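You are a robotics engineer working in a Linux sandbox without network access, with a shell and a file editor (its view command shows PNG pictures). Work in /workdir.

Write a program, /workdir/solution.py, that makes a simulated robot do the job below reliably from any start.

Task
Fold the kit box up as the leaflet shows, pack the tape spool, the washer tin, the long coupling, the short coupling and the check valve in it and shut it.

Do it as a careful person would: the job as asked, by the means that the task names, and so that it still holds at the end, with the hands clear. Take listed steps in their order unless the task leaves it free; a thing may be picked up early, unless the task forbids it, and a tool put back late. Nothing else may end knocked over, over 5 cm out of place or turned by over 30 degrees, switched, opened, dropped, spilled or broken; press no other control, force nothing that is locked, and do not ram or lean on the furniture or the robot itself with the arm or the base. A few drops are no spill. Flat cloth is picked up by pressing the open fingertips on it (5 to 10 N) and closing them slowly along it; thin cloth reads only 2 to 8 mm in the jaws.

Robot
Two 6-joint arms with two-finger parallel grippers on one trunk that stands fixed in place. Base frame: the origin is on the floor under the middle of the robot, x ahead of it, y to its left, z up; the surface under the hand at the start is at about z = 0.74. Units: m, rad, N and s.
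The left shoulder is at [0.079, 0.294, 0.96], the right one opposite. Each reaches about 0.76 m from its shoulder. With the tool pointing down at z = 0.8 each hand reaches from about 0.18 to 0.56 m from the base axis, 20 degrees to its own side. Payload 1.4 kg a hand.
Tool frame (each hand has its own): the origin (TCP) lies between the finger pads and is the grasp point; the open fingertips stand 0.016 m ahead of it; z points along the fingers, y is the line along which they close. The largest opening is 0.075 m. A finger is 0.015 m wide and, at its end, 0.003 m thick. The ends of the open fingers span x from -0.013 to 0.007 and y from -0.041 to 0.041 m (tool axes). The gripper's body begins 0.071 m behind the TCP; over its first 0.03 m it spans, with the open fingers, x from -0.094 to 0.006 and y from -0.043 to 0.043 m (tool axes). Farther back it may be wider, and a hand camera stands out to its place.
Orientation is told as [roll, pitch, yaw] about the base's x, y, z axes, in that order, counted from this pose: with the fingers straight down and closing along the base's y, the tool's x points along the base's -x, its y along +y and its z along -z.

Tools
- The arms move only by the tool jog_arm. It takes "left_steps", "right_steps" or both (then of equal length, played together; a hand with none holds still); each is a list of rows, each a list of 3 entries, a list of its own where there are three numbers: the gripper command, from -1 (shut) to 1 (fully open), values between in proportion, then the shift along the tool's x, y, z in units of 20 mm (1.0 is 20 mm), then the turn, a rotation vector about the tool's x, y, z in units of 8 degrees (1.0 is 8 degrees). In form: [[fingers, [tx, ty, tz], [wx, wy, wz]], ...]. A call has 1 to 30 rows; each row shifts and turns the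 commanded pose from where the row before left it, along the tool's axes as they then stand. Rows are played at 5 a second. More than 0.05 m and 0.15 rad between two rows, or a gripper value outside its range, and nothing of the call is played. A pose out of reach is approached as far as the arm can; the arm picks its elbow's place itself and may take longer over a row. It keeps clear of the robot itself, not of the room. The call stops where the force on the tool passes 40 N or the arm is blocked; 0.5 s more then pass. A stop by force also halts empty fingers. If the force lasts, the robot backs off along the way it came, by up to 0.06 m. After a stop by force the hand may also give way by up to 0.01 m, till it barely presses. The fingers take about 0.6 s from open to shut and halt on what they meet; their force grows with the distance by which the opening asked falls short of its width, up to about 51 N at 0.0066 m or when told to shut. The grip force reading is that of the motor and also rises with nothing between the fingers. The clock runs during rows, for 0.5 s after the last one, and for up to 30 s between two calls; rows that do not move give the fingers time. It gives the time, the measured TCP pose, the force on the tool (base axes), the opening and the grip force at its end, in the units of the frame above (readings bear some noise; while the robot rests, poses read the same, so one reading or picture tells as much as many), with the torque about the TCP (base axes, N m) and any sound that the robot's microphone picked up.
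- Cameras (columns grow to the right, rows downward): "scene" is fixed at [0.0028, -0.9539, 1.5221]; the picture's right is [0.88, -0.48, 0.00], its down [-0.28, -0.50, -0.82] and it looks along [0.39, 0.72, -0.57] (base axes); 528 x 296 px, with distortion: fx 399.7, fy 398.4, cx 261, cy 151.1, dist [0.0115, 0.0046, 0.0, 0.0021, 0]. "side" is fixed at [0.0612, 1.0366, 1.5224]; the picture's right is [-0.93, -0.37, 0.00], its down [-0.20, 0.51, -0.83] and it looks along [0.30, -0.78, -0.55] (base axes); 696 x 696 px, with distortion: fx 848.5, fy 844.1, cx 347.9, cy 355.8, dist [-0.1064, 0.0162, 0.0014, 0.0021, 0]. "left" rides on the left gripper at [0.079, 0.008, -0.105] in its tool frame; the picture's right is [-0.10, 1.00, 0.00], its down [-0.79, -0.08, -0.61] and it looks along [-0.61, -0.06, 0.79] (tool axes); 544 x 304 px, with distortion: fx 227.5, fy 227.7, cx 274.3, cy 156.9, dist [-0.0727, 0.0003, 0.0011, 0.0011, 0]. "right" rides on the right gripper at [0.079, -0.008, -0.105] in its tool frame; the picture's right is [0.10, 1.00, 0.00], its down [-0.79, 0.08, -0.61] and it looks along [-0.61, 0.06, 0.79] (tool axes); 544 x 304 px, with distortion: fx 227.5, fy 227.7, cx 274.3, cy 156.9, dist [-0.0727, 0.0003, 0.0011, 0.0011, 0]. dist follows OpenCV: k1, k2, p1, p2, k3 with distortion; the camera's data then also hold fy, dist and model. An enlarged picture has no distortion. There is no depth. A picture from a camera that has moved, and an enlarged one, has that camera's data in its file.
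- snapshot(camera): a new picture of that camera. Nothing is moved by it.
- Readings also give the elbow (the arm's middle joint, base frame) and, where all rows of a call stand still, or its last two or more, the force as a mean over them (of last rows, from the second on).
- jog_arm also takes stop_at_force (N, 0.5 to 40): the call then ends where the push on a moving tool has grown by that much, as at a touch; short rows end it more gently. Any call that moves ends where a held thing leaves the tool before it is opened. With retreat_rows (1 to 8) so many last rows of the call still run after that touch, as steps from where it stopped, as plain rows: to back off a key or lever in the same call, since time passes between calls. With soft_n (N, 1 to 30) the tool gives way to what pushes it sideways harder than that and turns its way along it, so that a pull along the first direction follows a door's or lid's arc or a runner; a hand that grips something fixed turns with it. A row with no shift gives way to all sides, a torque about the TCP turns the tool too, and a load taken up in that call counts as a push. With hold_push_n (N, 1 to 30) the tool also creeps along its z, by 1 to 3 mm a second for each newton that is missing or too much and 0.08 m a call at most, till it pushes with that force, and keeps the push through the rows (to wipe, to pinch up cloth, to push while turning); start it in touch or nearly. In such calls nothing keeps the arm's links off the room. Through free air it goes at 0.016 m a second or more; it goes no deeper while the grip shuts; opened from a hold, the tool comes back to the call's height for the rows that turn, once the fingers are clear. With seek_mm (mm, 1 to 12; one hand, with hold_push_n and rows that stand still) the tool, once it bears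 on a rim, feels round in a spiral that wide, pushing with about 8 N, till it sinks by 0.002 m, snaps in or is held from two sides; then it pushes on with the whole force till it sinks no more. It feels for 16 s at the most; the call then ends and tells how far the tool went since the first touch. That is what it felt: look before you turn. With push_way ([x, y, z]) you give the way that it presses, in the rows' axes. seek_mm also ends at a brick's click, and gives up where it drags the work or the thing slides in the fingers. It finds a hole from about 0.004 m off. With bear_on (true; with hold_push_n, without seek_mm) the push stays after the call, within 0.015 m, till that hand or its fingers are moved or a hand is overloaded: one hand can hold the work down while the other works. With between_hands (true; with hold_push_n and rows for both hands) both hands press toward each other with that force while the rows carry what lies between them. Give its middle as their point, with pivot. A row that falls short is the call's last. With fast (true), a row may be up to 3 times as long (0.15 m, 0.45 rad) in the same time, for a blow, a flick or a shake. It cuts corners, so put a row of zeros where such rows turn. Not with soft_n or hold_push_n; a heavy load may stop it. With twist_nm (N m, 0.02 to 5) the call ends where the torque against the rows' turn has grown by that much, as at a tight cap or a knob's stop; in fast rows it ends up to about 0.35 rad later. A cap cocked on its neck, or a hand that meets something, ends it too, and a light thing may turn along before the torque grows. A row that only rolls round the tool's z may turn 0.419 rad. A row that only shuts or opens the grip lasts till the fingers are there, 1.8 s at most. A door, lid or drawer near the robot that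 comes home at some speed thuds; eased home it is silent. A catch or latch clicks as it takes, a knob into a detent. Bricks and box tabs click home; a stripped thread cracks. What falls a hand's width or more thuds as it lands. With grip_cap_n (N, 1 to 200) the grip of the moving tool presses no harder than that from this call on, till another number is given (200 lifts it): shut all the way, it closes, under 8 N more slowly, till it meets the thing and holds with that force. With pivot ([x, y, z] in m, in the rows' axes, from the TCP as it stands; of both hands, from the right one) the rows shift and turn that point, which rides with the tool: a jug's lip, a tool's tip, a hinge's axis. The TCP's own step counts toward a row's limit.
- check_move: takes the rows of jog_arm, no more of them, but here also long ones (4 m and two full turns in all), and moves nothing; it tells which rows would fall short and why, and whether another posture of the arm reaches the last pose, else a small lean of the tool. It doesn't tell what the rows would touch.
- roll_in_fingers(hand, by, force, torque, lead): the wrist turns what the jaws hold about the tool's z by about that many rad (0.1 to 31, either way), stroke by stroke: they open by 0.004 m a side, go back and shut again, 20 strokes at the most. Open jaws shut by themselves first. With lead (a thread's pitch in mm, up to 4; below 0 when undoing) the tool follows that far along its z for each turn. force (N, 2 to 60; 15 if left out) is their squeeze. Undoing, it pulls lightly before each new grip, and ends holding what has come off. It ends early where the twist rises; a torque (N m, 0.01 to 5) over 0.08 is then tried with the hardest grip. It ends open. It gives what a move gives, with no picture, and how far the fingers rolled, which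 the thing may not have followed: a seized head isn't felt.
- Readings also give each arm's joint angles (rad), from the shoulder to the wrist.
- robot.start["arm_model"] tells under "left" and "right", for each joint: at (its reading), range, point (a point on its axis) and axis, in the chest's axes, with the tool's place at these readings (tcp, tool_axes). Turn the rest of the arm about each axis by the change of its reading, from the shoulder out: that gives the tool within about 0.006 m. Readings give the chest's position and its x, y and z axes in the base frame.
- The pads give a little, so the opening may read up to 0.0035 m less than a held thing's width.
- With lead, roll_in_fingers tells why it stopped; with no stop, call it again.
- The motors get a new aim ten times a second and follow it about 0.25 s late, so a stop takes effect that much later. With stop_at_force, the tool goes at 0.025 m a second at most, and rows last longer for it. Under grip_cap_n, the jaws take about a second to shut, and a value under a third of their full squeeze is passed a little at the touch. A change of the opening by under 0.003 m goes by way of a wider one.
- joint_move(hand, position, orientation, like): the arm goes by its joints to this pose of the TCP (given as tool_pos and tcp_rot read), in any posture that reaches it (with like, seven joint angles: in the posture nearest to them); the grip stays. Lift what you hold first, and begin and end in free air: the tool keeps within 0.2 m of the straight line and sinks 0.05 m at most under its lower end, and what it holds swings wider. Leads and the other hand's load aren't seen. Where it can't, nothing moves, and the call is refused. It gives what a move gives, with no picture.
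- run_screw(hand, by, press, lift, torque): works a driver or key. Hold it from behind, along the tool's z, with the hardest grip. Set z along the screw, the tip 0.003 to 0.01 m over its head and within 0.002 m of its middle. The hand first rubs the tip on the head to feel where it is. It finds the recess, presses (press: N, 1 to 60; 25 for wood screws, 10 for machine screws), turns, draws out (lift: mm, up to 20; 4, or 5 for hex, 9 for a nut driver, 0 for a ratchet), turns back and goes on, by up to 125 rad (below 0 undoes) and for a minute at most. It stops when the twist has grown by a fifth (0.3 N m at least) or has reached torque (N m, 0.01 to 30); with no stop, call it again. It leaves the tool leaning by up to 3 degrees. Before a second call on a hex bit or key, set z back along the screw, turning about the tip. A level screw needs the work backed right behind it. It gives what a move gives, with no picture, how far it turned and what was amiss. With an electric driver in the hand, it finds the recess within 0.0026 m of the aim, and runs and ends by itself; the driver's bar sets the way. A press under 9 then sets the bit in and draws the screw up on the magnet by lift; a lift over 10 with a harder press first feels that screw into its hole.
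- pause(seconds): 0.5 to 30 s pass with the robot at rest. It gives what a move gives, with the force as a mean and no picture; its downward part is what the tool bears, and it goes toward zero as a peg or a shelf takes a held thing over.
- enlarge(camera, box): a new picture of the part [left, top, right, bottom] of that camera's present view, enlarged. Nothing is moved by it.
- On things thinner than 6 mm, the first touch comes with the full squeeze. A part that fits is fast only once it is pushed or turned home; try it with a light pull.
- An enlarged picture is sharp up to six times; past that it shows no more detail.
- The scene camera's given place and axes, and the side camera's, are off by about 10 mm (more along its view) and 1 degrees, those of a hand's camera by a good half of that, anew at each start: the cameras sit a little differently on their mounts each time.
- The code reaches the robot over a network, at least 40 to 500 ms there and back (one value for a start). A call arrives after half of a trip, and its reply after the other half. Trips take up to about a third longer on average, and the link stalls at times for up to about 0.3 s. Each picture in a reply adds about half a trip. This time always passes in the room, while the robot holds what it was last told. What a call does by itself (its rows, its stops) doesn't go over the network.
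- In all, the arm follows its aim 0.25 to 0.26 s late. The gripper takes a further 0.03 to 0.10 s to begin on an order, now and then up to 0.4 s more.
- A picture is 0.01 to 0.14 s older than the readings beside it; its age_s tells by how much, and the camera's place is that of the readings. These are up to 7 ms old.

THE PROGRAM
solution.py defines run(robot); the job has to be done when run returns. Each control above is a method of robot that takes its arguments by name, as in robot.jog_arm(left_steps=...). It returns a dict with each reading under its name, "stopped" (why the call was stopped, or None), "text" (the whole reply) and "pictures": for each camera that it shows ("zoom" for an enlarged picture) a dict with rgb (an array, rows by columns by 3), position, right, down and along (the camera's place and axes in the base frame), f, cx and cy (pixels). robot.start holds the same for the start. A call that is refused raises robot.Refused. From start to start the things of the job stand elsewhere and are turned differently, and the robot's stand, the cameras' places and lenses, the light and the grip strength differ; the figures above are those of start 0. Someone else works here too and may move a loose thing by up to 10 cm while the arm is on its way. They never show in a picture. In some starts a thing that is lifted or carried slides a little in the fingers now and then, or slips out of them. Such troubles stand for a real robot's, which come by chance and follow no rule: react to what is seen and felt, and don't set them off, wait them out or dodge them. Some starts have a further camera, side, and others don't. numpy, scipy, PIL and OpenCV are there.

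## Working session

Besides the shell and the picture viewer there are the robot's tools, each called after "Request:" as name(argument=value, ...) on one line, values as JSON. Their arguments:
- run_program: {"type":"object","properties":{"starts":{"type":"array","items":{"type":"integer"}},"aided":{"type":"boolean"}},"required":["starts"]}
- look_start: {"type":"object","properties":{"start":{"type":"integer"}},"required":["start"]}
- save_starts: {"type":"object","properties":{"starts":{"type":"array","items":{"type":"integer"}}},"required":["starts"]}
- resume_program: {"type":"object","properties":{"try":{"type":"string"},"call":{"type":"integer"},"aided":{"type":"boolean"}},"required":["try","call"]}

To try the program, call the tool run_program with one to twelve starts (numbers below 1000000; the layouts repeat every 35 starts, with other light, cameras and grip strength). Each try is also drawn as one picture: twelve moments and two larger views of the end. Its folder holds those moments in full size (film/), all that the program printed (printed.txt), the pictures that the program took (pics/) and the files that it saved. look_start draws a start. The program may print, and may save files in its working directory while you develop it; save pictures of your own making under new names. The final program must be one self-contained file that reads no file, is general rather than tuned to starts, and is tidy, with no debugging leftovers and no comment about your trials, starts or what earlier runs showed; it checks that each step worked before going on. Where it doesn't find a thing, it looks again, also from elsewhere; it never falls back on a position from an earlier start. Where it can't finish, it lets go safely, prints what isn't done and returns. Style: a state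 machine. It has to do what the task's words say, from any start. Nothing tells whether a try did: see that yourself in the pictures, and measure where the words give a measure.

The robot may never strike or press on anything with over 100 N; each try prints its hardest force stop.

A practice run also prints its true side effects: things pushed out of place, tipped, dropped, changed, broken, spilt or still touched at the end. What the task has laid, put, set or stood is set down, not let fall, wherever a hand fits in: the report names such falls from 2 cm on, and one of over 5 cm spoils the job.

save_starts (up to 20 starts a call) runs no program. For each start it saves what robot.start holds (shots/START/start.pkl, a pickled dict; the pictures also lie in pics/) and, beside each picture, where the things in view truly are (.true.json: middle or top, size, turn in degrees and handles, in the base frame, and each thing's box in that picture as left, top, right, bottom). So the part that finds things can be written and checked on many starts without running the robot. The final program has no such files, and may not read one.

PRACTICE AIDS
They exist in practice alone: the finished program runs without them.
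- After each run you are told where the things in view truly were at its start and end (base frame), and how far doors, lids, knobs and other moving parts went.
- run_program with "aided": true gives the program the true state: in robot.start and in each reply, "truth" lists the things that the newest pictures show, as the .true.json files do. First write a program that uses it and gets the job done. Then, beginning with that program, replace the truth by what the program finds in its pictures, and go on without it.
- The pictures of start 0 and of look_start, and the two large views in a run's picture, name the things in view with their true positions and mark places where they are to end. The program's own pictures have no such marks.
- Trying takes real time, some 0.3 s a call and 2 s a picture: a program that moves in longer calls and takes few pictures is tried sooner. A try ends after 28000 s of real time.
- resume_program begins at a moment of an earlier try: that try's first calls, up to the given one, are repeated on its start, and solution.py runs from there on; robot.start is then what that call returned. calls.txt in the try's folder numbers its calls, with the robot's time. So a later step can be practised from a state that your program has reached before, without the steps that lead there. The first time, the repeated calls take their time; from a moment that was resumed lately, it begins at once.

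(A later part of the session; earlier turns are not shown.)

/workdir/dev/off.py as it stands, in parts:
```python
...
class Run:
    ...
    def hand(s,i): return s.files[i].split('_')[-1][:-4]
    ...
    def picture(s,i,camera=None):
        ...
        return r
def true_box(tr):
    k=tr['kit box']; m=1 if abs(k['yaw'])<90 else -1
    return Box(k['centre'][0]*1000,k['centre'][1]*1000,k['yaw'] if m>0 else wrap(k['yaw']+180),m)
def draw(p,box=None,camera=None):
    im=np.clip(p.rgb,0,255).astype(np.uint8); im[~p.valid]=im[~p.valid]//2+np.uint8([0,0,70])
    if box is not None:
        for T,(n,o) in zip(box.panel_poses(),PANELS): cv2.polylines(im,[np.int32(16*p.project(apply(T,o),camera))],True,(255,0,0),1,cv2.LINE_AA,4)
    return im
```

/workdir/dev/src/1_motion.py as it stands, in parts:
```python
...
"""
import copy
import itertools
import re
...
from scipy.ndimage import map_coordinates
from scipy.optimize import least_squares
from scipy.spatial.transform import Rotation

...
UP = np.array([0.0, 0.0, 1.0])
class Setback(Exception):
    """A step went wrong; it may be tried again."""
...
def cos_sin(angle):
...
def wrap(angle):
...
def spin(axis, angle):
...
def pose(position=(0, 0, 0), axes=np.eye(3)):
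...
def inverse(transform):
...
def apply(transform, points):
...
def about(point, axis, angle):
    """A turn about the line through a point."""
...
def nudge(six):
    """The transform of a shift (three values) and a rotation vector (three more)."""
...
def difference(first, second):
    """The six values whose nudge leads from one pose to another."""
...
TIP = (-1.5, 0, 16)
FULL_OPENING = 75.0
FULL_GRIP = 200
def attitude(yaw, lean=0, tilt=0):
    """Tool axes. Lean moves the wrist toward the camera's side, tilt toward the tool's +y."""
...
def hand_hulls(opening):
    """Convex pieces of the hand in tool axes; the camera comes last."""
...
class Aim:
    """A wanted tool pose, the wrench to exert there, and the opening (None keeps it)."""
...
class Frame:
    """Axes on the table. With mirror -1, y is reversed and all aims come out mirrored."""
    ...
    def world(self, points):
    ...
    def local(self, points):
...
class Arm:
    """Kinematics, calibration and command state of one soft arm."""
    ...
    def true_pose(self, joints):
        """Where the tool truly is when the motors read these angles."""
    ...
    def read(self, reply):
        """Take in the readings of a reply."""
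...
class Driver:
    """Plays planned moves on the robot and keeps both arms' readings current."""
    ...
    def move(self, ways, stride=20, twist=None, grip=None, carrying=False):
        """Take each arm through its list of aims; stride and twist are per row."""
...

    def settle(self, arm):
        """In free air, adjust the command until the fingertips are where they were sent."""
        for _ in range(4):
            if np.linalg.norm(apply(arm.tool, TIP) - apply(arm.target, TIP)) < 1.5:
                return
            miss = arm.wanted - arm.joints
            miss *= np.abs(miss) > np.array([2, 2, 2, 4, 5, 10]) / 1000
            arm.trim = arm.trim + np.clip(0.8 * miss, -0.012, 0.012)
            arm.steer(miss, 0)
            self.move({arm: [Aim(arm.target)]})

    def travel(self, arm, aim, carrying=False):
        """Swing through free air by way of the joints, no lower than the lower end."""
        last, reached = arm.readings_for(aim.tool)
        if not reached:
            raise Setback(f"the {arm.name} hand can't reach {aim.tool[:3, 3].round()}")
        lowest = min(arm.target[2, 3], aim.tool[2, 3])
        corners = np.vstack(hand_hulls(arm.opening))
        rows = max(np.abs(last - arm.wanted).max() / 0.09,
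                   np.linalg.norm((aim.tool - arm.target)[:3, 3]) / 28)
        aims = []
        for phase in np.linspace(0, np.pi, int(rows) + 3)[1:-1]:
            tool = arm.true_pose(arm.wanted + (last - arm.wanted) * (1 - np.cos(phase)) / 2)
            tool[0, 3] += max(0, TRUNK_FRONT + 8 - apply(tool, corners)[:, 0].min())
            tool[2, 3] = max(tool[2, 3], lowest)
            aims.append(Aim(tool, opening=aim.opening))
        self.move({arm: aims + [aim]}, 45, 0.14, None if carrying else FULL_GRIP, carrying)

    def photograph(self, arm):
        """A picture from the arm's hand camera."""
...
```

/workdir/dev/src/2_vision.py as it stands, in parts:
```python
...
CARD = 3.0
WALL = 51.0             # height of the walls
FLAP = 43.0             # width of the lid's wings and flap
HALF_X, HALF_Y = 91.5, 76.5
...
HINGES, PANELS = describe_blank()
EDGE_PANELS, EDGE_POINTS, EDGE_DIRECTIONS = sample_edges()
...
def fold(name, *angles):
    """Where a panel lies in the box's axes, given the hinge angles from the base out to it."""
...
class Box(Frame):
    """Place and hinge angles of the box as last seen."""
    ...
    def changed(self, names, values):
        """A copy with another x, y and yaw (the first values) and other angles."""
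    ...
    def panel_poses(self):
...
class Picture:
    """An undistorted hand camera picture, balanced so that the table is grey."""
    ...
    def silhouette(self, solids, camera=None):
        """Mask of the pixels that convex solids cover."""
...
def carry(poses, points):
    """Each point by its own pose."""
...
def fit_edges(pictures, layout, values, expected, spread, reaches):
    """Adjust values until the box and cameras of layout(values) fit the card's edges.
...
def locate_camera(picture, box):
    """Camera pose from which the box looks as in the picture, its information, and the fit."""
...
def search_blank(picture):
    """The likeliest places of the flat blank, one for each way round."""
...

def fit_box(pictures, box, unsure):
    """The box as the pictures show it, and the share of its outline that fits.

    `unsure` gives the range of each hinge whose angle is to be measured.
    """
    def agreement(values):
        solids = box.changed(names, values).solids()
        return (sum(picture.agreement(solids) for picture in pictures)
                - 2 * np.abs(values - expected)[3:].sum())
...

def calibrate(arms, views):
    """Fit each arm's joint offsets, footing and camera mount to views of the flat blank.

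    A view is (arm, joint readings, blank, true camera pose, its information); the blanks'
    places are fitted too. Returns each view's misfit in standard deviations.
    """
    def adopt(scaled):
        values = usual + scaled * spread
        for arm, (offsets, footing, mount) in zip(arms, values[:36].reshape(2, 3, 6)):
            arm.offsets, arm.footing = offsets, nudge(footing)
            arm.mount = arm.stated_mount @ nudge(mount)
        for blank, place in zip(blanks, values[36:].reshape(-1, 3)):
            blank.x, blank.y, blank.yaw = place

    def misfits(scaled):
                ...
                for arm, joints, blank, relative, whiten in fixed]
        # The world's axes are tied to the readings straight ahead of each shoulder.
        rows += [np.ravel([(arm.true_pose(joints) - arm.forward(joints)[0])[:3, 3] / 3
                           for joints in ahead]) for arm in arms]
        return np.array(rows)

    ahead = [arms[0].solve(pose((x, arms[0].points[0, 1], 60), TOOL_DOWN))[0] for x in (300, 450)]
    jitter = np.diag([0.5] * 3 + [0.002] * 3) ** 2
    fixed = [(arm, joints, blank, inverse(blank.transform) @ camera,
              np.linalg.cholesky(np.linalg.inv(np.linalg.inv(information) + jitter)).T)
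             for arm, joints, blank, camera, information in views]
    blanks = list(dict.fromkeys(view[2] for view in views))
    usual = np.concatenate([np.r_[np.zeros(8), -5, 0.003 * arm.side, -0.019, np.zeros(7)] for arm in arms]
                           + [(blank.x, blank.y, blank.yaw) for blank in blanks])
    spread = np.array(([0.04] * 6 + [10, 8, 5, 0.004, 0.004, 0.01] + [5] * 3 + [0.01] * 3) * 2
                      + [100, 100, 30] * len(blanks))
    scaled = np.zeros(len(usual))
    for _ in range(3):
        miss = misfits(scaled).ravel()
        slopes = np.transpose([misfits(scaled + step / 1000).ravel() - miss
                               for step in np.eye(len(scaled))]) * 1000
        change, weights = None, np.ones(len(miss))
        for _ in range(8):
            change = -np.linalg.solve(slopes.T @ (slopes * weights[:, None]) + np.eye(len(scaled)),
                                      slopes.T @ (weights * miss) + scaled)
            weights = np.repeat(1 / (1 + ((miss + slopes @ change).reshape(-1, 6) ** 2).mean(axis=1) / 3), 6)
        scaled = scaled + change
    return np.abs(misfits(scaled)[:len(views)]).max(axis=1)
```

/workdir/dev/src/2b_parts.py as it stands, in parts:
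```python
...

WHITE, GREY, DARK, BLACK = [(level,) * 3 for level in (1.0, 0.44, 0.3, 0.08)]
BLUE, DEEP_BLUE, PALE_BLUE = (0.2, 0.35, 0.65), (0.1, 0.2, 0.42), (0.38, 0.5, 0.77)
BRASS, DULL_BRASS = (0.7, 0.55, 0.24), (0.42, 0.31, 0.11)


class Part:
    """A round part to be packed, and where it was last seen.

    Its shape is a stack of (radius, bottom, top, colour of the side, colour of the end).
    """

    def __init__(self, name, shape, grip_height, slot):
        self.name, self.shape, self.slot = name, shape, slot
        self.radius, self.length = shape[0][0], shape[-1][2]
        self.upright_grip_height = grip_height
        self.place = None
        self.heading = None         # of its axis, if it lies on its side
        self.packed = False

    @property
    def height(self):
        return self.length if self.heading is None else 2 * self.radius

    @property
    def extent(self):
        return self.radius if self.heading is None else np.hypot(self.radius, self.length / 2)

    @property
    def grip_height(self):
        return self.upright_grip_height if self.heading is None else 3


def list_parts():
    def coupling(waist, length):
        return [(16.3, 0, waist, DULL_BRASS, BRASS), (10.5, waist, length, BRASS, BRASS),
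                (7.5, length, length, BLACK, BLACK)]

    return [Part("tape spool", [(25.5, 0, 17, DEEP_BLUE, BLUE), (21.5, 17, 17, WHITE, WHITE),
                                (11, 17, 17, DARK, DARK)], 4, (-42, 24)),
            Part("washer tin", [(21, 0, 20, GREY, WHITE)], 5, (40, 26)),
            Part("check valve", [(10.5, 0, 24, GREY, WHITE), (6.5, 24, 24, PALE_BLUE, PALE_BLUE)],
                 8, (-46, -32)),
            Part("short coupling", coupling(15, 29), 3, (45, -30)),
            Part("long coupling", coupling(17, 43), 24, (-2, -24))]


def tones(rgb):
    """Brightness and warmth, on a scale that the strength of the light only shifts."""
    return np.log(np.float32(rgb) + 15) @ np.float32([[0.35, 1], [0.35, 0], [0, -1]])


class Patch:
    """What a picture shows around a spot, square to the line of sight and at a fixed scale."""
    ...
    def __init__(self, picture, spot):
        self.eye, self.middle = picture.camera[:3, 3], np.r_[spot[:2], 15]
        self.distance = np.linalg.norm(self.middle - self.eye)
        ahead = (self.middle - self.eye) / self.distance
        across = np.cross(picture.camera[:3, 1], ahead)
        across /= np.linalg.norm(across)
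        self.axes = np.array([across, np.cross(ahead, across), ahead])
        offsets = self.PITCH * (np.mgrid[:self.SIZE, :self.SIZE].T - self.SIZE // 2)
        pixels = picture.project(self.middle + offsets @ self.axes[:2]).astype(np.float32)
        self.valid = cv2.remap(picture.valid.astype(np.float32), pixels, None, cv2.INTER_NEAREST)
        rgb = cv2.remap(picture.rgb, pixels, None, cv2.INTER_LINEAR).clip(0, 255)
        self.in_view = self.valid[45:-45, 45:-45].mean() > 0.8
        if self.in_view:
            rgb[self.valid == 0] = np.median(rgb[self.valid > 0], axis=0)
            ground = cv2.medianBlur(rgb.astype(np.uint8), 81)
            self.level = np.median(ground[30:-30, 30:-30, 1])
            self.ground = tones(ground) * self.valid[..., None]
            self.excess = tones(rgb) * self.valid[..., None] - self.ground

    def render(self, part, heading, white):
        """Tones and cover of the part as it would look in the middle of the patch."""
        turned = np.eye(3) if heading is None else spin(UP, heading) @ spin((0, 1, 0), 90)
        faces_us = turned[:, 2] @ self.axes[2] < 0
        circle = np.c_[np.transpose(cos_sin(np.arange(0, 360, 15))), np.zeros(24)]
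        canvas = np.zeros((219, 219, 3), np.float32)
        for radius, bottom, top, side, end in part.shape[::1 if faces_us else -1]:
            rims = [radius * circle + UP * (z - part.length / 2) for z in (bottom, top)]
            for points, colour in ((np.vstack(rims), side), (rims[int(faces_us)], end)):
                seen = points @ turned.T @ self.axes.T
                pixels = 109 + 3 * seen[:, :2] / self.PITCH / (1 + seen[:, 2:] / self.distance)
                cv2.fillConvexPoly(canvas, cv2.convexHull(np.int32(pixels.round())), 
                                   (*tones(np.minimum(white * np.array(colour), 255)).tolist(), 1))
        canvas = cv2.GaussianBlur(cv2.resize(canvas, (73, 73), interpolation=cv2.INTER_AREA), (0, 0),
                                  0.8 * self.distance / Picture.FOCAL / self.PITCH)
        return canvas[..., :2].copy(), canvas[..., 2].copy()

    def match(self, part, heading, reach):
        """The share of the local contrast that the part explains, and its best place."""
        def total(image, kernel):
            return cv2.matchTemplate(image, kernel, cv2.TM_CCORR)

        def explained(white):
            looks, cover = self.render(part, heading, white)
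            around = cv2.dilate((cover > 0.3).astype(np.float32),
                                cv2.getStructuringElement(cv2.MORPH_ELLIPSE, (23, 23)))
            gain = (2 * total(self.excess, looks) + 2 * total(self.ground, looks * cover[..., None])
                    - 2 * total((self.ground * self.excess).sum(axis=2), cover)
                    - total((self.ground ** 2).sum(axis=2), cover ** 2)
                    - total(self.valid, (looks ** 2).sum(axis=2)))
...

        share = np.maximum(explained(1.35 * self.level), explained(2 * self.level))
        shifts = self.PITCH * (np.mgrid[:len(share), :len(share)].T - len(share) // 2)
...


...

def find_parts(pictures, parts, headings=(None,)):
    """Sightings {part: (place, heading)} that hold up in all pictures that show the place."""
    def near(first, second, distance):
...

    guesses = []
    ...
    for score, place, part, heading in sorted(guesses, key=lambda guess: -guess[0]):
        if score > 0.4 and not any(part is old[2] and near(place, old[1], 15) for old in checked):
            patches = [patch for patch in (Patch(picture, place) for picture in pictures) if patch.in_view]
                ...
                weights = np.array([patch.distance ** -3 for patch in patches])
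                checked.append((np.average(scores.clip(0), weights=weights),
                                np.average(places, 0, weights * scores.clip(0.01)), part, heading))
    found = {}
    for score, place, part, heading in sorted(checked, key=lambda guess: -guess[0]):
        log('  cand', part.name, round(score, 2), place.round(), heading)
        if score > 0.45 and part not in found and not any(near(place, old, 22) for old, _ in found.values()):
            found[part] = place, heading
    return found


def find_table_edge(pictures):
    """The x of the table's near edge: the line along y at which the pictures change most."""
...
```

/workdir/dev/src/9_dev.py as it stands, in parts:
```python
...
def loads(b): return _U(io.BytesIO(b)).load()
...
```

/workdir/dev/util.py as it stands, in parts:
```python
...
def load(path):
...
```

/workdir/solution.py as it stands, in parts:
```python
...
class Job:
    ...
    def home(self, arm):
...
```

View /tmp/o.png

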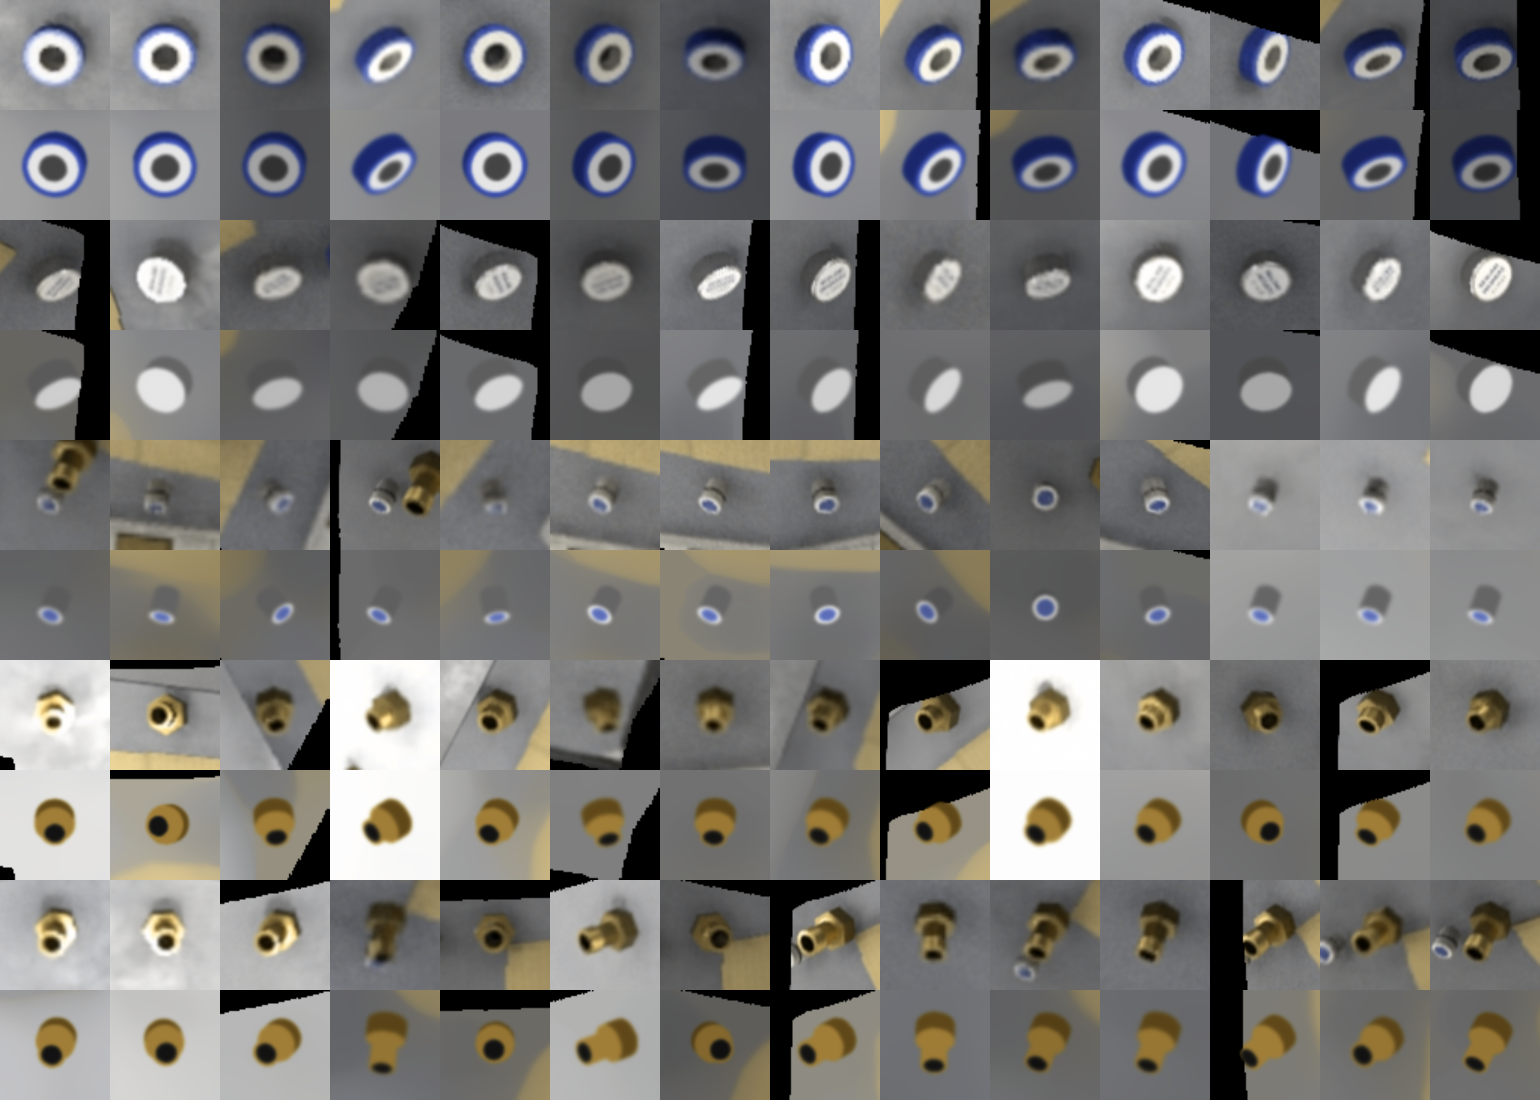

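```bash
cd /workdir; python - <<'E'
p='dev/src/2b_parts.py'; s=open(p).read()
a=s.index("        self.valid = cv2.remap"); b=s.index("    def render")
s=s[:a]+'''        valid, card = (cv2.remap(mask.view(np.uint8), pixels, None, cv2.INTER_NEAREST)
                       for mask in (picture.valid, picture.cardness > 0))
        self.in_view = valid[45:-45, 45:-45].mean() > 0.8
        if self.in_view:
            sheet = cv2.dilate(cv2.erode(card | 1 - valid, disc(39)), disc(47)) & cv2.dilate(card, disc(5))
            self.valid = np.float32(valid & (sheet == sheet[45:-45, 45:-45].mean().round()))
            rgb = cv2.remap(picture.rgb, pixels, None, cv2.INTER_LINEAR)
            ground = np.median(rgb[25:-25, 25:-25][self.valid[25:-25, 25:-25] > 0], axis=0)
            self.level, self.ground = ground[2], tones(ground)
            self.excess = (tones(rgb) - self.ground) * self.valid[..., None]

'''+s[b:]
s=s.replace('''def tones(rgb):''','''def disc(size):
    return cv2.getStructuringElement(cv2.MORPH_ELLIPSE, (size, size))


def tones(rgb):''')
s=s.replace("(*tones(np.minimum(white * np.array(colour), 255)).tolist(), 1))","(*(tones(np.minimum(white * np.array(colour), 255)) - self.ground).tolist(), 1))")
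a=s.index("        canvas = cv2.GaussianBlur(cv2.resize"); b=s.index("    def match")
s=s[:a]+'''        brightness, warmth, cover = cv2.split(cv2.resize(canvas, (73, 73), interpolation=cv2.INTER_AREA))
        pixel = self.distance / Picture.FOCAL / self.PITCH
        return cv2.merge([cv2.GaussianBlur(brightness, (0, 0), BL[0] * pixel),
                          cv2.GaussianBlur(warmth, (0, 0), BL[1] * pixel)]), cover

'''+s[b:]
a=s.index("            around = cv2.dilate"); b=s.index("        share = np.max")
s=s[:a]+'''            around = cv2.dilate(np.float32(cover > 0.3), disc(15))
            gain = 2 * total(self.excess, looks) - total(self.valid, (looks ** 2).sum(axis=2))
            return gain / total((self.excess ** 2).sum(axis=2) + 0.001, around)

'''+s[b:]
s=s.replace("class Part:","BL=[.8,1.4]\nclass Part:")
open(p,'w').write(s)
E
python /tmp/v6.py; cat > /tmp/v7.py <<'E'
import sys; sys.path.insert(0,'/workdir/dev')
import off
from off import *
cv2.setNumThreads(1)
D=loads(open('/tmp/patches.pkl','rb').read())
def col(l,w): return (l*np.exp(w*.3),l,l*np.exp(-w*.7)) if w>0 else (l*np.exp(w*.5),l,l*np.exp(-w*.5))
M={'spool':(['tape spool'],[25,21,11,.2,-1,.35,-.8,1,.3],[.7,.7,.7,.03,.15,.05,.15,.1,.04],lambda x,n:[(x[0],0,17,col(*x[3:5]),col(*x[5:7])),(x[1],17,17,*[col(x[7],0)]*2),(x[2],17,17,*[col(x[8],0)]*2)]),
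 'valve':(['check valve'],[10,6.5,23,.4,1,.5,-.6],[.7,.7,1.5,.04,.1,.05,.15],lambda x,n:[(x[0],0,x[2],col(x[3],0),col(x[4],0)),(x[1],x[2],x[2],*[col(*x[5:7])]*2)]),
 'tin':(['washer tin'],[21,.4,1],[.7,.04,.1],lambda x,n:[(x[0],0,20,col(x[1],0),col(x[2],0))]),
 'coup':(['short coupling','long coupling'],[16,10,7.5,12,12,.27,1,.5,.8,.1,.5],[.7,.7,.7,2,2,.03,.15,.05,.15,.03,.3],lambda x,n:(lambda w,L:[(x[0],0,w,col(*x[5:7]),col(*x[7:9])),(x[1],w,L,*[col(*x[7:9])]*2),(x[2],L,L,*[col(*x[9:11])]*2)])(*((x[3],29) if n[0]=='s' else (x[4],43))))}
for k in sys.argv[1:]:
    names,x,st,mk=M[k]; x=np.array(x,float)
    sc=lambda x:[max(0,e[3].match(Part(n,mk(x,n),0,0),None,6)[0]) for n in names for e in D[n]]
    f=np.mean(sc(x))
    for it in range(3):
        for i in range(len(x)):
            for sg in(1,-1):
                y=x.copy(); y[i]+=sg*st[i]*(1,1,.5)[it]; g=np.mean(sc(y))
                if g>f: x,f=y,g; break
    print(k,x.round(2),np.percentile(sc(x),[0,10,25,50,75]).round(2),[np.round(r[3:],2).tolist() for r in mk(x,names[0])])
E
python /tmp/v7.py coup & python /tmp/v7.py spool valve tin; wait
```

```text
tape spool 28 [0.05 0.47 0.68 0.77 0.81 0.88]
coup [14.95  8.6   5.75 14.   12.    0.23  0.77  0.55  0.73  0.12  1.1 ] [0.6  0.8  0.85 0.89 0.91] [[[0.28, 0.23, 0.13], [0.68, 0.55, 0.33]], [[0.68, 0.55, 0.33], [0.68, 0.55, 0.33]], [[0.16, 0.12, 0.05], [0.16, 0.12, 0.05]]]
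spool [24.65 21.7  10.65  0.22 -1.    0.45 -0.8   0.95  0.26] [0.76 0.84 0.88 0.9  0.91] [[[0.13, 0.22, 0.35], [0.3, 0.45, 0.67]], [[0.95, 0.95, 0.95], [0.95, 0.95, 0.95]], [[0.26, 0.26, 0.26], [0.26, 0.26, 0.26]]]
valve [10.    5.8  23.    0.44  1.    0.55 -0.45] [0.1  0.28 0.46 0.55 0.73] [[[0.44, 0.44, 0.44], [1.0, 1.0, 1.0]], [[0.44, 0.55, 0.69], [0.44, 0.55, 0.69]]]
tin [20.65  0.36  0.95] [0.79 0.83 0.85 0.88 0.89] [[[0.36, 0.36, 0.36], [0.95, 0.95, 0.95]]]Traceback (most recent call last):
  File "/tmp/v6.py", line 21, in <module>
    for e in S: lo,co=e[3].render(p,None,min(230,2*e[3].level)); ims.append(show(lo+(1-co[...,None])*e[3].ground[24:-24,24:-24]))
                                                                                                     ~~~~~~~~~~~^^^^^^^^^^^^^^^
IndexError: too many indices for array: array is 1-dimensional, but 2 were indexed
```

```bash
cd /workdir; python - <<'E'
p='dev/src/2b_parts.py'; s=open(p).read()
s=s.replace("(1.0, 0.44, 0.3, 0.08)","(0.96, 0.4, 0.26)").replace("WHITE, GREY, DARK, BLACK =","WHITE, GREY, DARK =")
s=s.replace("(0.2, 0.35, 0.65), (0.1, 0.2, 0.42), (0.38, 0.5, 0.77)","(0.3, 0.45, 0.67), (0.13, 0.22, 0.35), (0.44, 0.55, 0.69)")
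s=s.replace("BRASS, DULL_BRASS = (0.7, 0.55, 0.24), (0.42, 0.31, 0.11)","BRASS, DULL_BRASS, BORE = (0.68, 0.55, 0.33), (0.28, 0.23, 0.13), (0.16, 0.12, 0.06)")
s=s.replace("[(16.3, 0, waist, DULL_BRASS, BRASS), (10.5, waist, length, BRASS, BRASS),\n                (7.5, length, length, BLACK, BLACK)]","[(15.3, 0, 13, DULL_BRASS, BRASS), (9, 13, length, BRASS, BRASS),\n                (6, length, length, BORE, BORE)]").replace("coupling(waist, length)","coupling(length)").replace("coupling(15, 29)","coupling(29)").replace("coupling(17, 43), 24","coupling(43), 22")
s=s.replace("(25.5, 0, 17","(25, 0, 17").replace("(11, 17, 17","(10.6, 17, 17")
s=s.replace("[(10.5, 0, 24, GREY, WHITE), (6.5, 24, 24, PALE_BLUE, PALE_BLUE)],\n                 8,","[(10, 0, 24, GREY, WHITE), (5.8, 24, 24, PALE_BLUE, PALE_BLUE)],\n                 8,")
s=s.replace("BL=[.8,1.4]\n","").replace("BL[0]","0.8").replace("BL[1]","1.4").replace("if score > 0.4 and","if score > 0.3 and").replace("if score > 0.45 and","if score > 0.35 and")
open(p,'w').write(s)
E
python /tmp/v5.py; grep -n "side'" dev/e5.py dev/e6.py dev/e7.py | cut -c1-260 | head; cat dev/mk.py
```

```text
13 14.3 | tape  [0.81] [(0.0, 775, -464)] | washe [0.83] [(0.5, 567, 173)] | check [0.62] [(0.33, 785, -454)] | short [0.84] [(0.88, 300, -307)] | long  [0.89] [(0.78, 242, -443)] 
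7 10.3 | tape  [0.88] [(0.0, 802, -323)] | washe [0.81] [(0.41, 737, -7)] | check [0.62] [(0.14, 768, -46)] | short [0.67] [(0.66, 458, -530)] | long  [0.88] [(0.45, 368, -413)] 
10 12.2 | tape  [0.82] [(0.0, 411, 220)] | washe [0.87] [(0.26, 810, 55)] | check [0.76] [(0.47, 546, 708)] | short [0.85] [(0.61, 341, -448)] | long  [0.74] [(0.66, 312, -201)] 
2 11.7 | tape  [0.75] [(0.0, 577, 332)] | washe [0.89] [(0.31, 779, 253)] | check [0.67] [(0.36, 546, 679)] | short [0.93] [(0.6, 341, -272)] | long  [0.73] [(0.66, 665, -191)] 
9 14.4 | tape  [0.85] [(0.0, 769, -417)] | washe [0.88] [(0.32, 630, 162)] | check [0.35] [(0.25, 777, -423)] | short [0.91] [(0.71, 605, -366)] | long  [0.88] [(0.78, 347, -280)] 
17 8.4 | tape  [0.86] [(0.0, 740, 446)] | washe [0.81] [(0.41, 607, -80)] | check [0.52] [(0.34, 506, 594)] | short [0.91] [(0.72, 422, -517)] | long  [0.9] [(0.66, 565, -359)] 
dev/e5.py:20:    def pic(s,p=(0,0,30),r=.2,cam='side'): s.zoom(cam,s.at(p),r)
dev/e5.py:80:    for h,E,n,yaw,name,lean,w in (('right',(-142.2,0),(1,0),90,'left side',0,73),('right',(142.2,-20),(-1,0),90,'right side',8,73),('right',(0,-182.5),(0,1),0,'inner wall',0,68),
dev/e6.py:30:    lift(b,'right',(-142.2,0),(1,0),90,'left side'); lift(b,'right',(142.2,-20),(-1,0),90,'right side',8)
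dev/e6.py:35:    push(b,'right',(91.5,-50),(-1,0),90,'right side',lean=5,tilt=3); push(b,'right',(-91.5,-50),(1,0),90,'left side',lean=5); b.pic()
dev/e7.py:20:    for C,n,name,h,yaw,lean in (((91.5,-20),(-1,0),'right side','right',90,15),((-91.5,10),(1,0),'left side','right',90,33)):
import warnings; warnings.simplefilter("ignore")
import sys,pickle,base64,glob
src=open('dev/lib0.py').read()+open('dev/lib1.py').read()
st=None
if len(sys.argv)>3:
    d=glob.glob(f'runs/{int(sys.argv[2]):03d}_*')[0]; raw=open(f'{d}/state_{sys.argv[3]}.pkl','rb').read(); st=base64.b64encode(raw).decode()
    print(d,'call',pickle.loads(raw)['calls'])
src+=f'STATE={st!r}\n'+open('dev/lib2.py').read()+open('dev/'+sys.argv[1]).read()
open('solution.py','w').write(src); compile(src,'s','exec')
# dry run on an ideal robot
import os,numpy as np; sys.path.insert(0,'/workdir/dev'); import hand
start=pickle.load(open('runs/020_start13/rec.pkl','rb'))['start']; os.makedirs('/tmp/dry',exist_ok=True); os.chdir('/tmp/dry'); G={}; exec(src,G)
class Fake:
    def __init__(s): s.start=start; s.rows=0
    def jog_arm(s,**k):
        s.rows+=len(k.get('left_steps') or k['right_steps']); b=sys._getframe(1).f_locals['s']; r=dict(start,stopped=None,text='clock')
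        for h in b.kin:
            T=b.kin[h].fk(b.qd[h]); r[h+'_tool_pos']=T[:3,3]; r[h+'_tcp_rot']=G['Rot'].from_matrix(T[:3,:3]@G['R0']).as_euler('xyz'); r[h+'_joint angles']=np.insert(b.qd[h],2,0); r[h+'_opening']=max(0,b.w[h])/1000
        g=hand.gap(b.des['left'],max(0,round(b.w['left'])),b.des['right'],max(0,round(b.w['right'])))
        if g[0]<12: G["log"]("GAP",*g)
        for h in b.kin:
            P=hand.cloud(max(0,round(b.w[h])),6.)[0]@b.des[h][:3,:3].T+b.des[h][:3,3]; m=P[(P[:,2]<.91)&(P[:,2]>.79),0]
            o='left' if h=='right' else 'right'; J=b.kin[o].fk(b.qd[o],True)[2]; Jh=b.kin[h].fk(b.qd[h],True)[2]; seg=lambda J:np.vstack([np.linspace(J[i],J[i+1],15) for i in range(1,5)])
            t=hand.cKDTree(seg(J)); d=min(t.query(P)[0].min()-.04,t.query(seg(Jh))[0].min()-.08)
            if d<.03: G['log']('GAP arm',h,round(d*1000))
            if len(m) and m.min()<.175: G['log']('BODY',h,m.min())
        r['truth']=[dict(t,now=20) if 'now' in t else dict(t,centre=[*getattr(b,'fake',b.B)[:2],.741],yaw=b.yaw) if t['name']=='kit box' else t for t in b.tr.values()]
        s.last=r; return r
    def enlarge(s,**k): return getattr(s,'last',start)
    snapshot=pause=enlarge
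f=Fake(); G['run'](f); L=open('log.txt').read().split('\n')
print('dry rows',f.rows,' | '.join(l for l in L if l.startswith(('==','UNRE','GAP','BODY'))))
```

```bash
cd /workdir; python - <<'E'
p='dev/src/2b_parts.py'; s=open(p).read()
a=s.index("            sheet = cv2.dilate"); b=s.index("            self.level,")
s=s[:a]+'''            inner = np.s_[25:-25, 25:-25]
            if card[inner].sum() < 0.5 * valid[inner].sum():    # on the table: leave the card out
                sheet = cv2.dilate(cv2.erode(card | 1 - valid, disc(39)), disc(47))
                valid[(sheet & cv2.dilate(card, disc(5))) > 0] = 0
            self.valid = np.float32(valid)
            rgb = cv2.remap(picture.rgb, pixels, None, cv2.INTER_LINEAR)
            ground = np.median(np.vstack([rgb[inner][valid[inner] > 0], rgb[0, :1]]), axis=0)
'''+s[b:]
s=s.replace("def __init__(self, name, shape, grip_height, slot):\n        self.name, self.shape, self.slot = name, shape, slot","def __init__(self, name, shape, grip_height, slot, least_match):\n        self.name, self.shape, self.slot, self.least_match = name, shape, slot, least_match")
s=s.replace("4, (-42, 24))","3, (-42, -20), 0.55)").replace("5, (40, 26))","4, (40, -22), 0.6)").replace("8, (-46, -32))","6, (-46, 36), 0.3)").replace("3, (45, -30))","2, (45, 34), 0.5)").replace("22, (-2, -24))","2, (-2, 30), 0.5)")
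s=s.replace("def find_parts(pictures, parts, headings=(None,)):","def find_parts(pictures, parts, headings=(None,), taken=()):")
s=s.replace('''    found = {}
    for score''','''    found, taken = {}, list(taken)
    for score''').replace('''        log('  cand', part.name, round(score, 2), place.round(), heading)
        if score > 0.35 and part not in found and not any(near(place, old, 22) for old, _ in found.values()):
            found[part] = place, heading
''','''        if (score > part.least_match and part not in found and abs(place[1]) < 625
                and not any(near(place, other, 20) for other in taken)):
            log('  found', part.name, round(score, 2), place.round(), heading)
            found[part] = place, heading
            taken.append(place)
''')
s=s.replace("checked.append((np.average(scores.clip(0), weights=weights),","checked.append((np.average(scores.clip(0), weights=weights) - 0.06 * (heading is not None),")
open(p,'w').write(s)

p='dev/src/2_vision.py'; s=open(p).read()
a=s.index("def fit_box("); b=s.index("def calibrate(")
s=s[:a]+'''def search_box(pictures, box, unsure, radius=0):
    """The place and angles near those given at which the box covers the most card.

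    `unsure` gives the range of each hinge whose angle is to be found.
    """
    def agreement(values):
        solids = box.changed(names, values).solids()
        return (sum(picture.agreement(solids) for picture in pictures)
                - np.abs(values - expected)[3:].sum())

    names = list(unsure)
    expected = np.array([box.x, box.y, box.yaw] + [box.angles[name] for name in names], float)
    units, shifts = np.eye(len(expected)), np.arange(-radius, radius + 1, 40)
    best = max((expected + x * units[0] + y * units[1] for x in shifts for y in shifts), key=agreement)
    for stride in (20, 8, 3):
        for i, name in enumerate(names, 3):
            angles = np.arange(unsure[name][0], unsure[name][1] + 1, 5)
            best = max([best] + [best + (angle - best[i]) * units[i] for angle in angles], key=agreement)
        steps = [sign * stride * units[i] / (1, 1, 3)[i] for i in range(3) for sign in (1, -1)]
        for _ in range(12):
            previous, best = best, max([best] + [best + step for step in steps], key=agreement)
            if best is previous:
                break
    return box.changed(names, best)


def fit_box(pictures, box, names, leeway=30):
    """The box with its place and the named angles fitted to the card's edges, and the fit."""
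    def layout(values):
        wobbles = values[3 + len(names):].reshape(-1, 2)
        return (box.changed(names, values),
                [picture.camera @ nudge((0, 0, 0, *wobble, 0))
                 for picture, wobble in zip(pictures, wobbles)])

    still = [0] * 2 * len(pictures)
    expected = np.array([box.x, box.y, box.yaw] + [box.angles[name] for name in names] + still, float)
    spread = [leeway, leeway, leeway / 3] + [3] * len(names) + [0.001] * len(still)
    values, _, fitting = fit_edges(pictures, layout, expected, expected, spread, (8, 5, 3, 2))
    return box.changed(names, values), fitting


'''+s[b:]
open(p,'w').write(s)
p='dev/src/1_motion.py'; s=open(p).read()
s=s.replace("import copy\n","import contextlib\nimport copy\nimport enum\n").replace("from scipy.optimize import least_squares\n","from scipy.spatial import cKDTree\n")
s=s.replace('''    def settle(self, arm):''','''    def go(self, arm, *aims, **manner):
        self.move({arm: aims}, **manner)

    def settle(self, arm):''').replace("self.move({arm: [Aim(arm.target)]})","self.go(arm, Aim(arm.target))")
open(p,'w').write(s)
E
cat > dev/src/3_job.py <<'E'
# ---------------------------------------------------------------- looking about

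NEAR, FAR = -1, 1
SIDES = [("side", FAR), ("side", NEAR)]
EARS = [("ear", sx, sy) for sy in (-1, 1) for sx in (FAR, NEAR)]
WINGS = [("wing", NEAR), ("wing", FAR)]
ANY_HEADING = (None, *range(0, 360, 30))
# Fingertip places and attitudes of the left hand; the right hand takes their mirror images.
HOME = (330, 330, 170), (-45,)
OVERVIEW = (300, 260, 230), (0, -3)
TABLE_VIEWS = [((290, 300, 230), (0, -8)), ((400, 130, 210), (-10, 25)),
               ((430, 340, 200), (10, 25)), ((310, 440, 200), (20, -3, -10))]
# Attitudes and distances from which the flat blank is viewed.
BLANK_VIEWS = [(45, 5, 10, 330), (0, -5, -20, 300), (0, 0, 0, 280), (0, 0, 30, 330), (-45, 25, 0, 330),
               (-90, 0, 25, 310), (-100, 25, 0, 330), (-90, 0, -20, 310), (-60, 0, 0, 390)]


class Bench:
    """What is known about the table, the box and the parts, and ways to find it out."""

    def __init__(self, robot):
        self.driver = Driver(robot)
        self.parts = list_parts()
        self.box = None
        self.table_edge = None
        self.front = self.rear = None       # the arms on the front wall's and the lid's side
        self.searches = 0

    def go_home(self, arm):
        self.driver.travel(arm, Frame(mirror=arm.side).aim(*HOME, opening=0))

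    def view_table(self, arm):
        """Pictures of the arm's half of the table; each search takes them from other places."""
        shift = np.array([(0, 0, 0), (25, -50, -30), (10, 45, -50)][self.searches % 3])
        for point, axes in TABLE_VIEWS:
            self.driver.travel(arm, Frame(mirror=arm.side).aim(point + shift, axes, opening=0))
            yield self.driver.photograph(arm)

    def view_blank(self, arm):
        """Pictures of the blank from many sides."""
        frame = Frame(mirror=arm.side)
        for *axes, distance in BLANK_VIEWS:
            spot = self.box.world((0, 60, 0)) if self.box else (430, 0, 0)
            aim = frame.aim(frame.local(spot), axes, opening=0,
                            by=np.array([79 - 0.37 * distance, 0, 0.93 * distance - 105]))
            for _ in range(20):
                if arm.leeway(aim) > 0.12 and apply(aim.tool, np.vstack(hand_hulls(0)))[:, 0].max() < 560:
                    self.driver.travel(arm, aim)
                    yield self.driver.photograph(arm)
                    break
                aim.tool[:3, 3] += 0.12 * (frame.world((340, 150, 150)) - aim.tool[:3, 3])

    def survey(self):
        """Find the blank, calibrate both arms on it, and find the table's edge and the parts."""
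        arms, views, shots = self.driver.arms, [], []
        self.box = None
        for arm in sorted(arms, key=lambda arm: -arm.side * arm.tool[1, 3]):
            self.go_home(arm)
        for arm in arms:
            for number, picture in enumerate(itertools.chain(self.view_table(arm), self.view_blank(arm))):
                shots.append((arm, arm.joints, picture, number < len(TABLE_VIEWS)))
                blank, camera, information, fitting = max(
                    ((blank, *locate_camera(picture, blank)) for blank in search_blank(picture)),
                    key=lambda found: found[-1])
                if fitting > 0.75 and picture.silhouette(blank.solids())[picture.valid].sum() > 9000:
                    self.box = blank
                    views.append((arm, arm.joints, blank, camera, information))
            self.go_home(arm)
        self.searches += 1
        mirror = np.sign(sum(view[2].mirror for view in views))
        views = [view for view in views if view[2].mirror == mirror]
        if not views:
            raise Setback("the flat box isn't in sight")
        self.box, misfits = calibrate(arms, views)
        log('misfits', [(view[0].name[0], round(misfit, 1)) for view, misfit in zip(views, misfits)])
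        if min(sum(view[0] is arm and misfit < 4 for view, misfit in zip(views, misfits)) for arm in arms) < 4:
            raise Setback("the views of the flat box disagree")
        self.rear, self.front = arms[::self.box.mirror]
        for arm, joints, picture, _ in shots:
            picture.camera = arm.true_pose(joints) @ arm.mount
        self.table_edge = find_table_edge([shot[2] for shot in shots])
        self.note_parts([shot[2] for shot in shots if shot[3]], self.parts, (None,))

    def note_parts(self, pictures, parts, headings):
        """Record where the pictures show the parts."""
        taken = [part.place for part in self.parts if part not in parts and part.place is not None]
        found = find_parts(pictures, parts, headings, taken)
        for part in parts:
            part.place, part.heading = found.get(part, (None, None))

    def find_lost_parts(self):
        """Search the table, half by half, until the place of every part is known."""
        for headings in ((None,), ANY_HEADING, ANY_HEADING):
            for arm in self.driver.arms:
                lost = [part for part in self.parts if part.place is None]
                if not lost:
                    return
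                self.go_home(self.driver.other(arm))
                self.note_parts(list(self.view_table(arm)), lost, headings)
            self.searches += 1
        lost = [part.name for part in self.parts if part.place is None]
        if lost:
            raise Setback("not found: " + ", ".join(lost))

    def take_station(self, arm):
        """Hover where the arm's camera sees its end of the box."""
        box = self.box
        if abs(box.yaw) > 12 or abs(box.y * box.mirror + 70) > 130:
            aim = Frame(mirror=arm.side).aim(*OVERVIEW, opening=0)
        else:
            frame = Frame(np.clip(box.x, 340, 440), box.y, 0, box.mirror)
            aim = (frame.aim((-10, -125, 200), (80,), opening=0) if arm is self.front
                   else frame.aim((-10, 285, 215), (-80,), opening=0))
        if np.abs(aim.tool - arm.target)[:3, 3].max() > 15 or arm.opening:
            self.driver.travel(arm, aim)

    def look(self, unsure=None):
        """Measure the box with both cameras; `unsure` gives ranges for hinges that have moved."""
        for arm in sorted(self.driver.arms, key=lambda arm: arm.side * arm.tool[1, 3]):
            self.take_station(arm)
        pictures = [self.driver.photograph(arm) for arm in self.driver.arms]
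        if self.measure(pictures, unsure or {}, 0, 0.7):
            return
        for arm in self.driver.arms:
            self.driver.travel(arm, Frame(mirror=arm.side).aim(*OVERVIEW, opening=0))
        pictures += [self.driver.photograph(arm) for arm in self.driver.arms]
        if not self.measure(pictures, unsure or {}, 120, 0.45):
            raise Setback("the box doesn't look as it should")

    def measure(self, pictures, unsure, radius, least_fit):
        box = search_box(pictures, self.box, unsure, radius)
        box, fitting = fit_box(pictures, box, [name for name in HINGES if box.angles[name] or name in unsure])
        note_fit(pictures, box, fitting)
        if fitting > least_fit:
            self.box = box
        return fitting > least_fit

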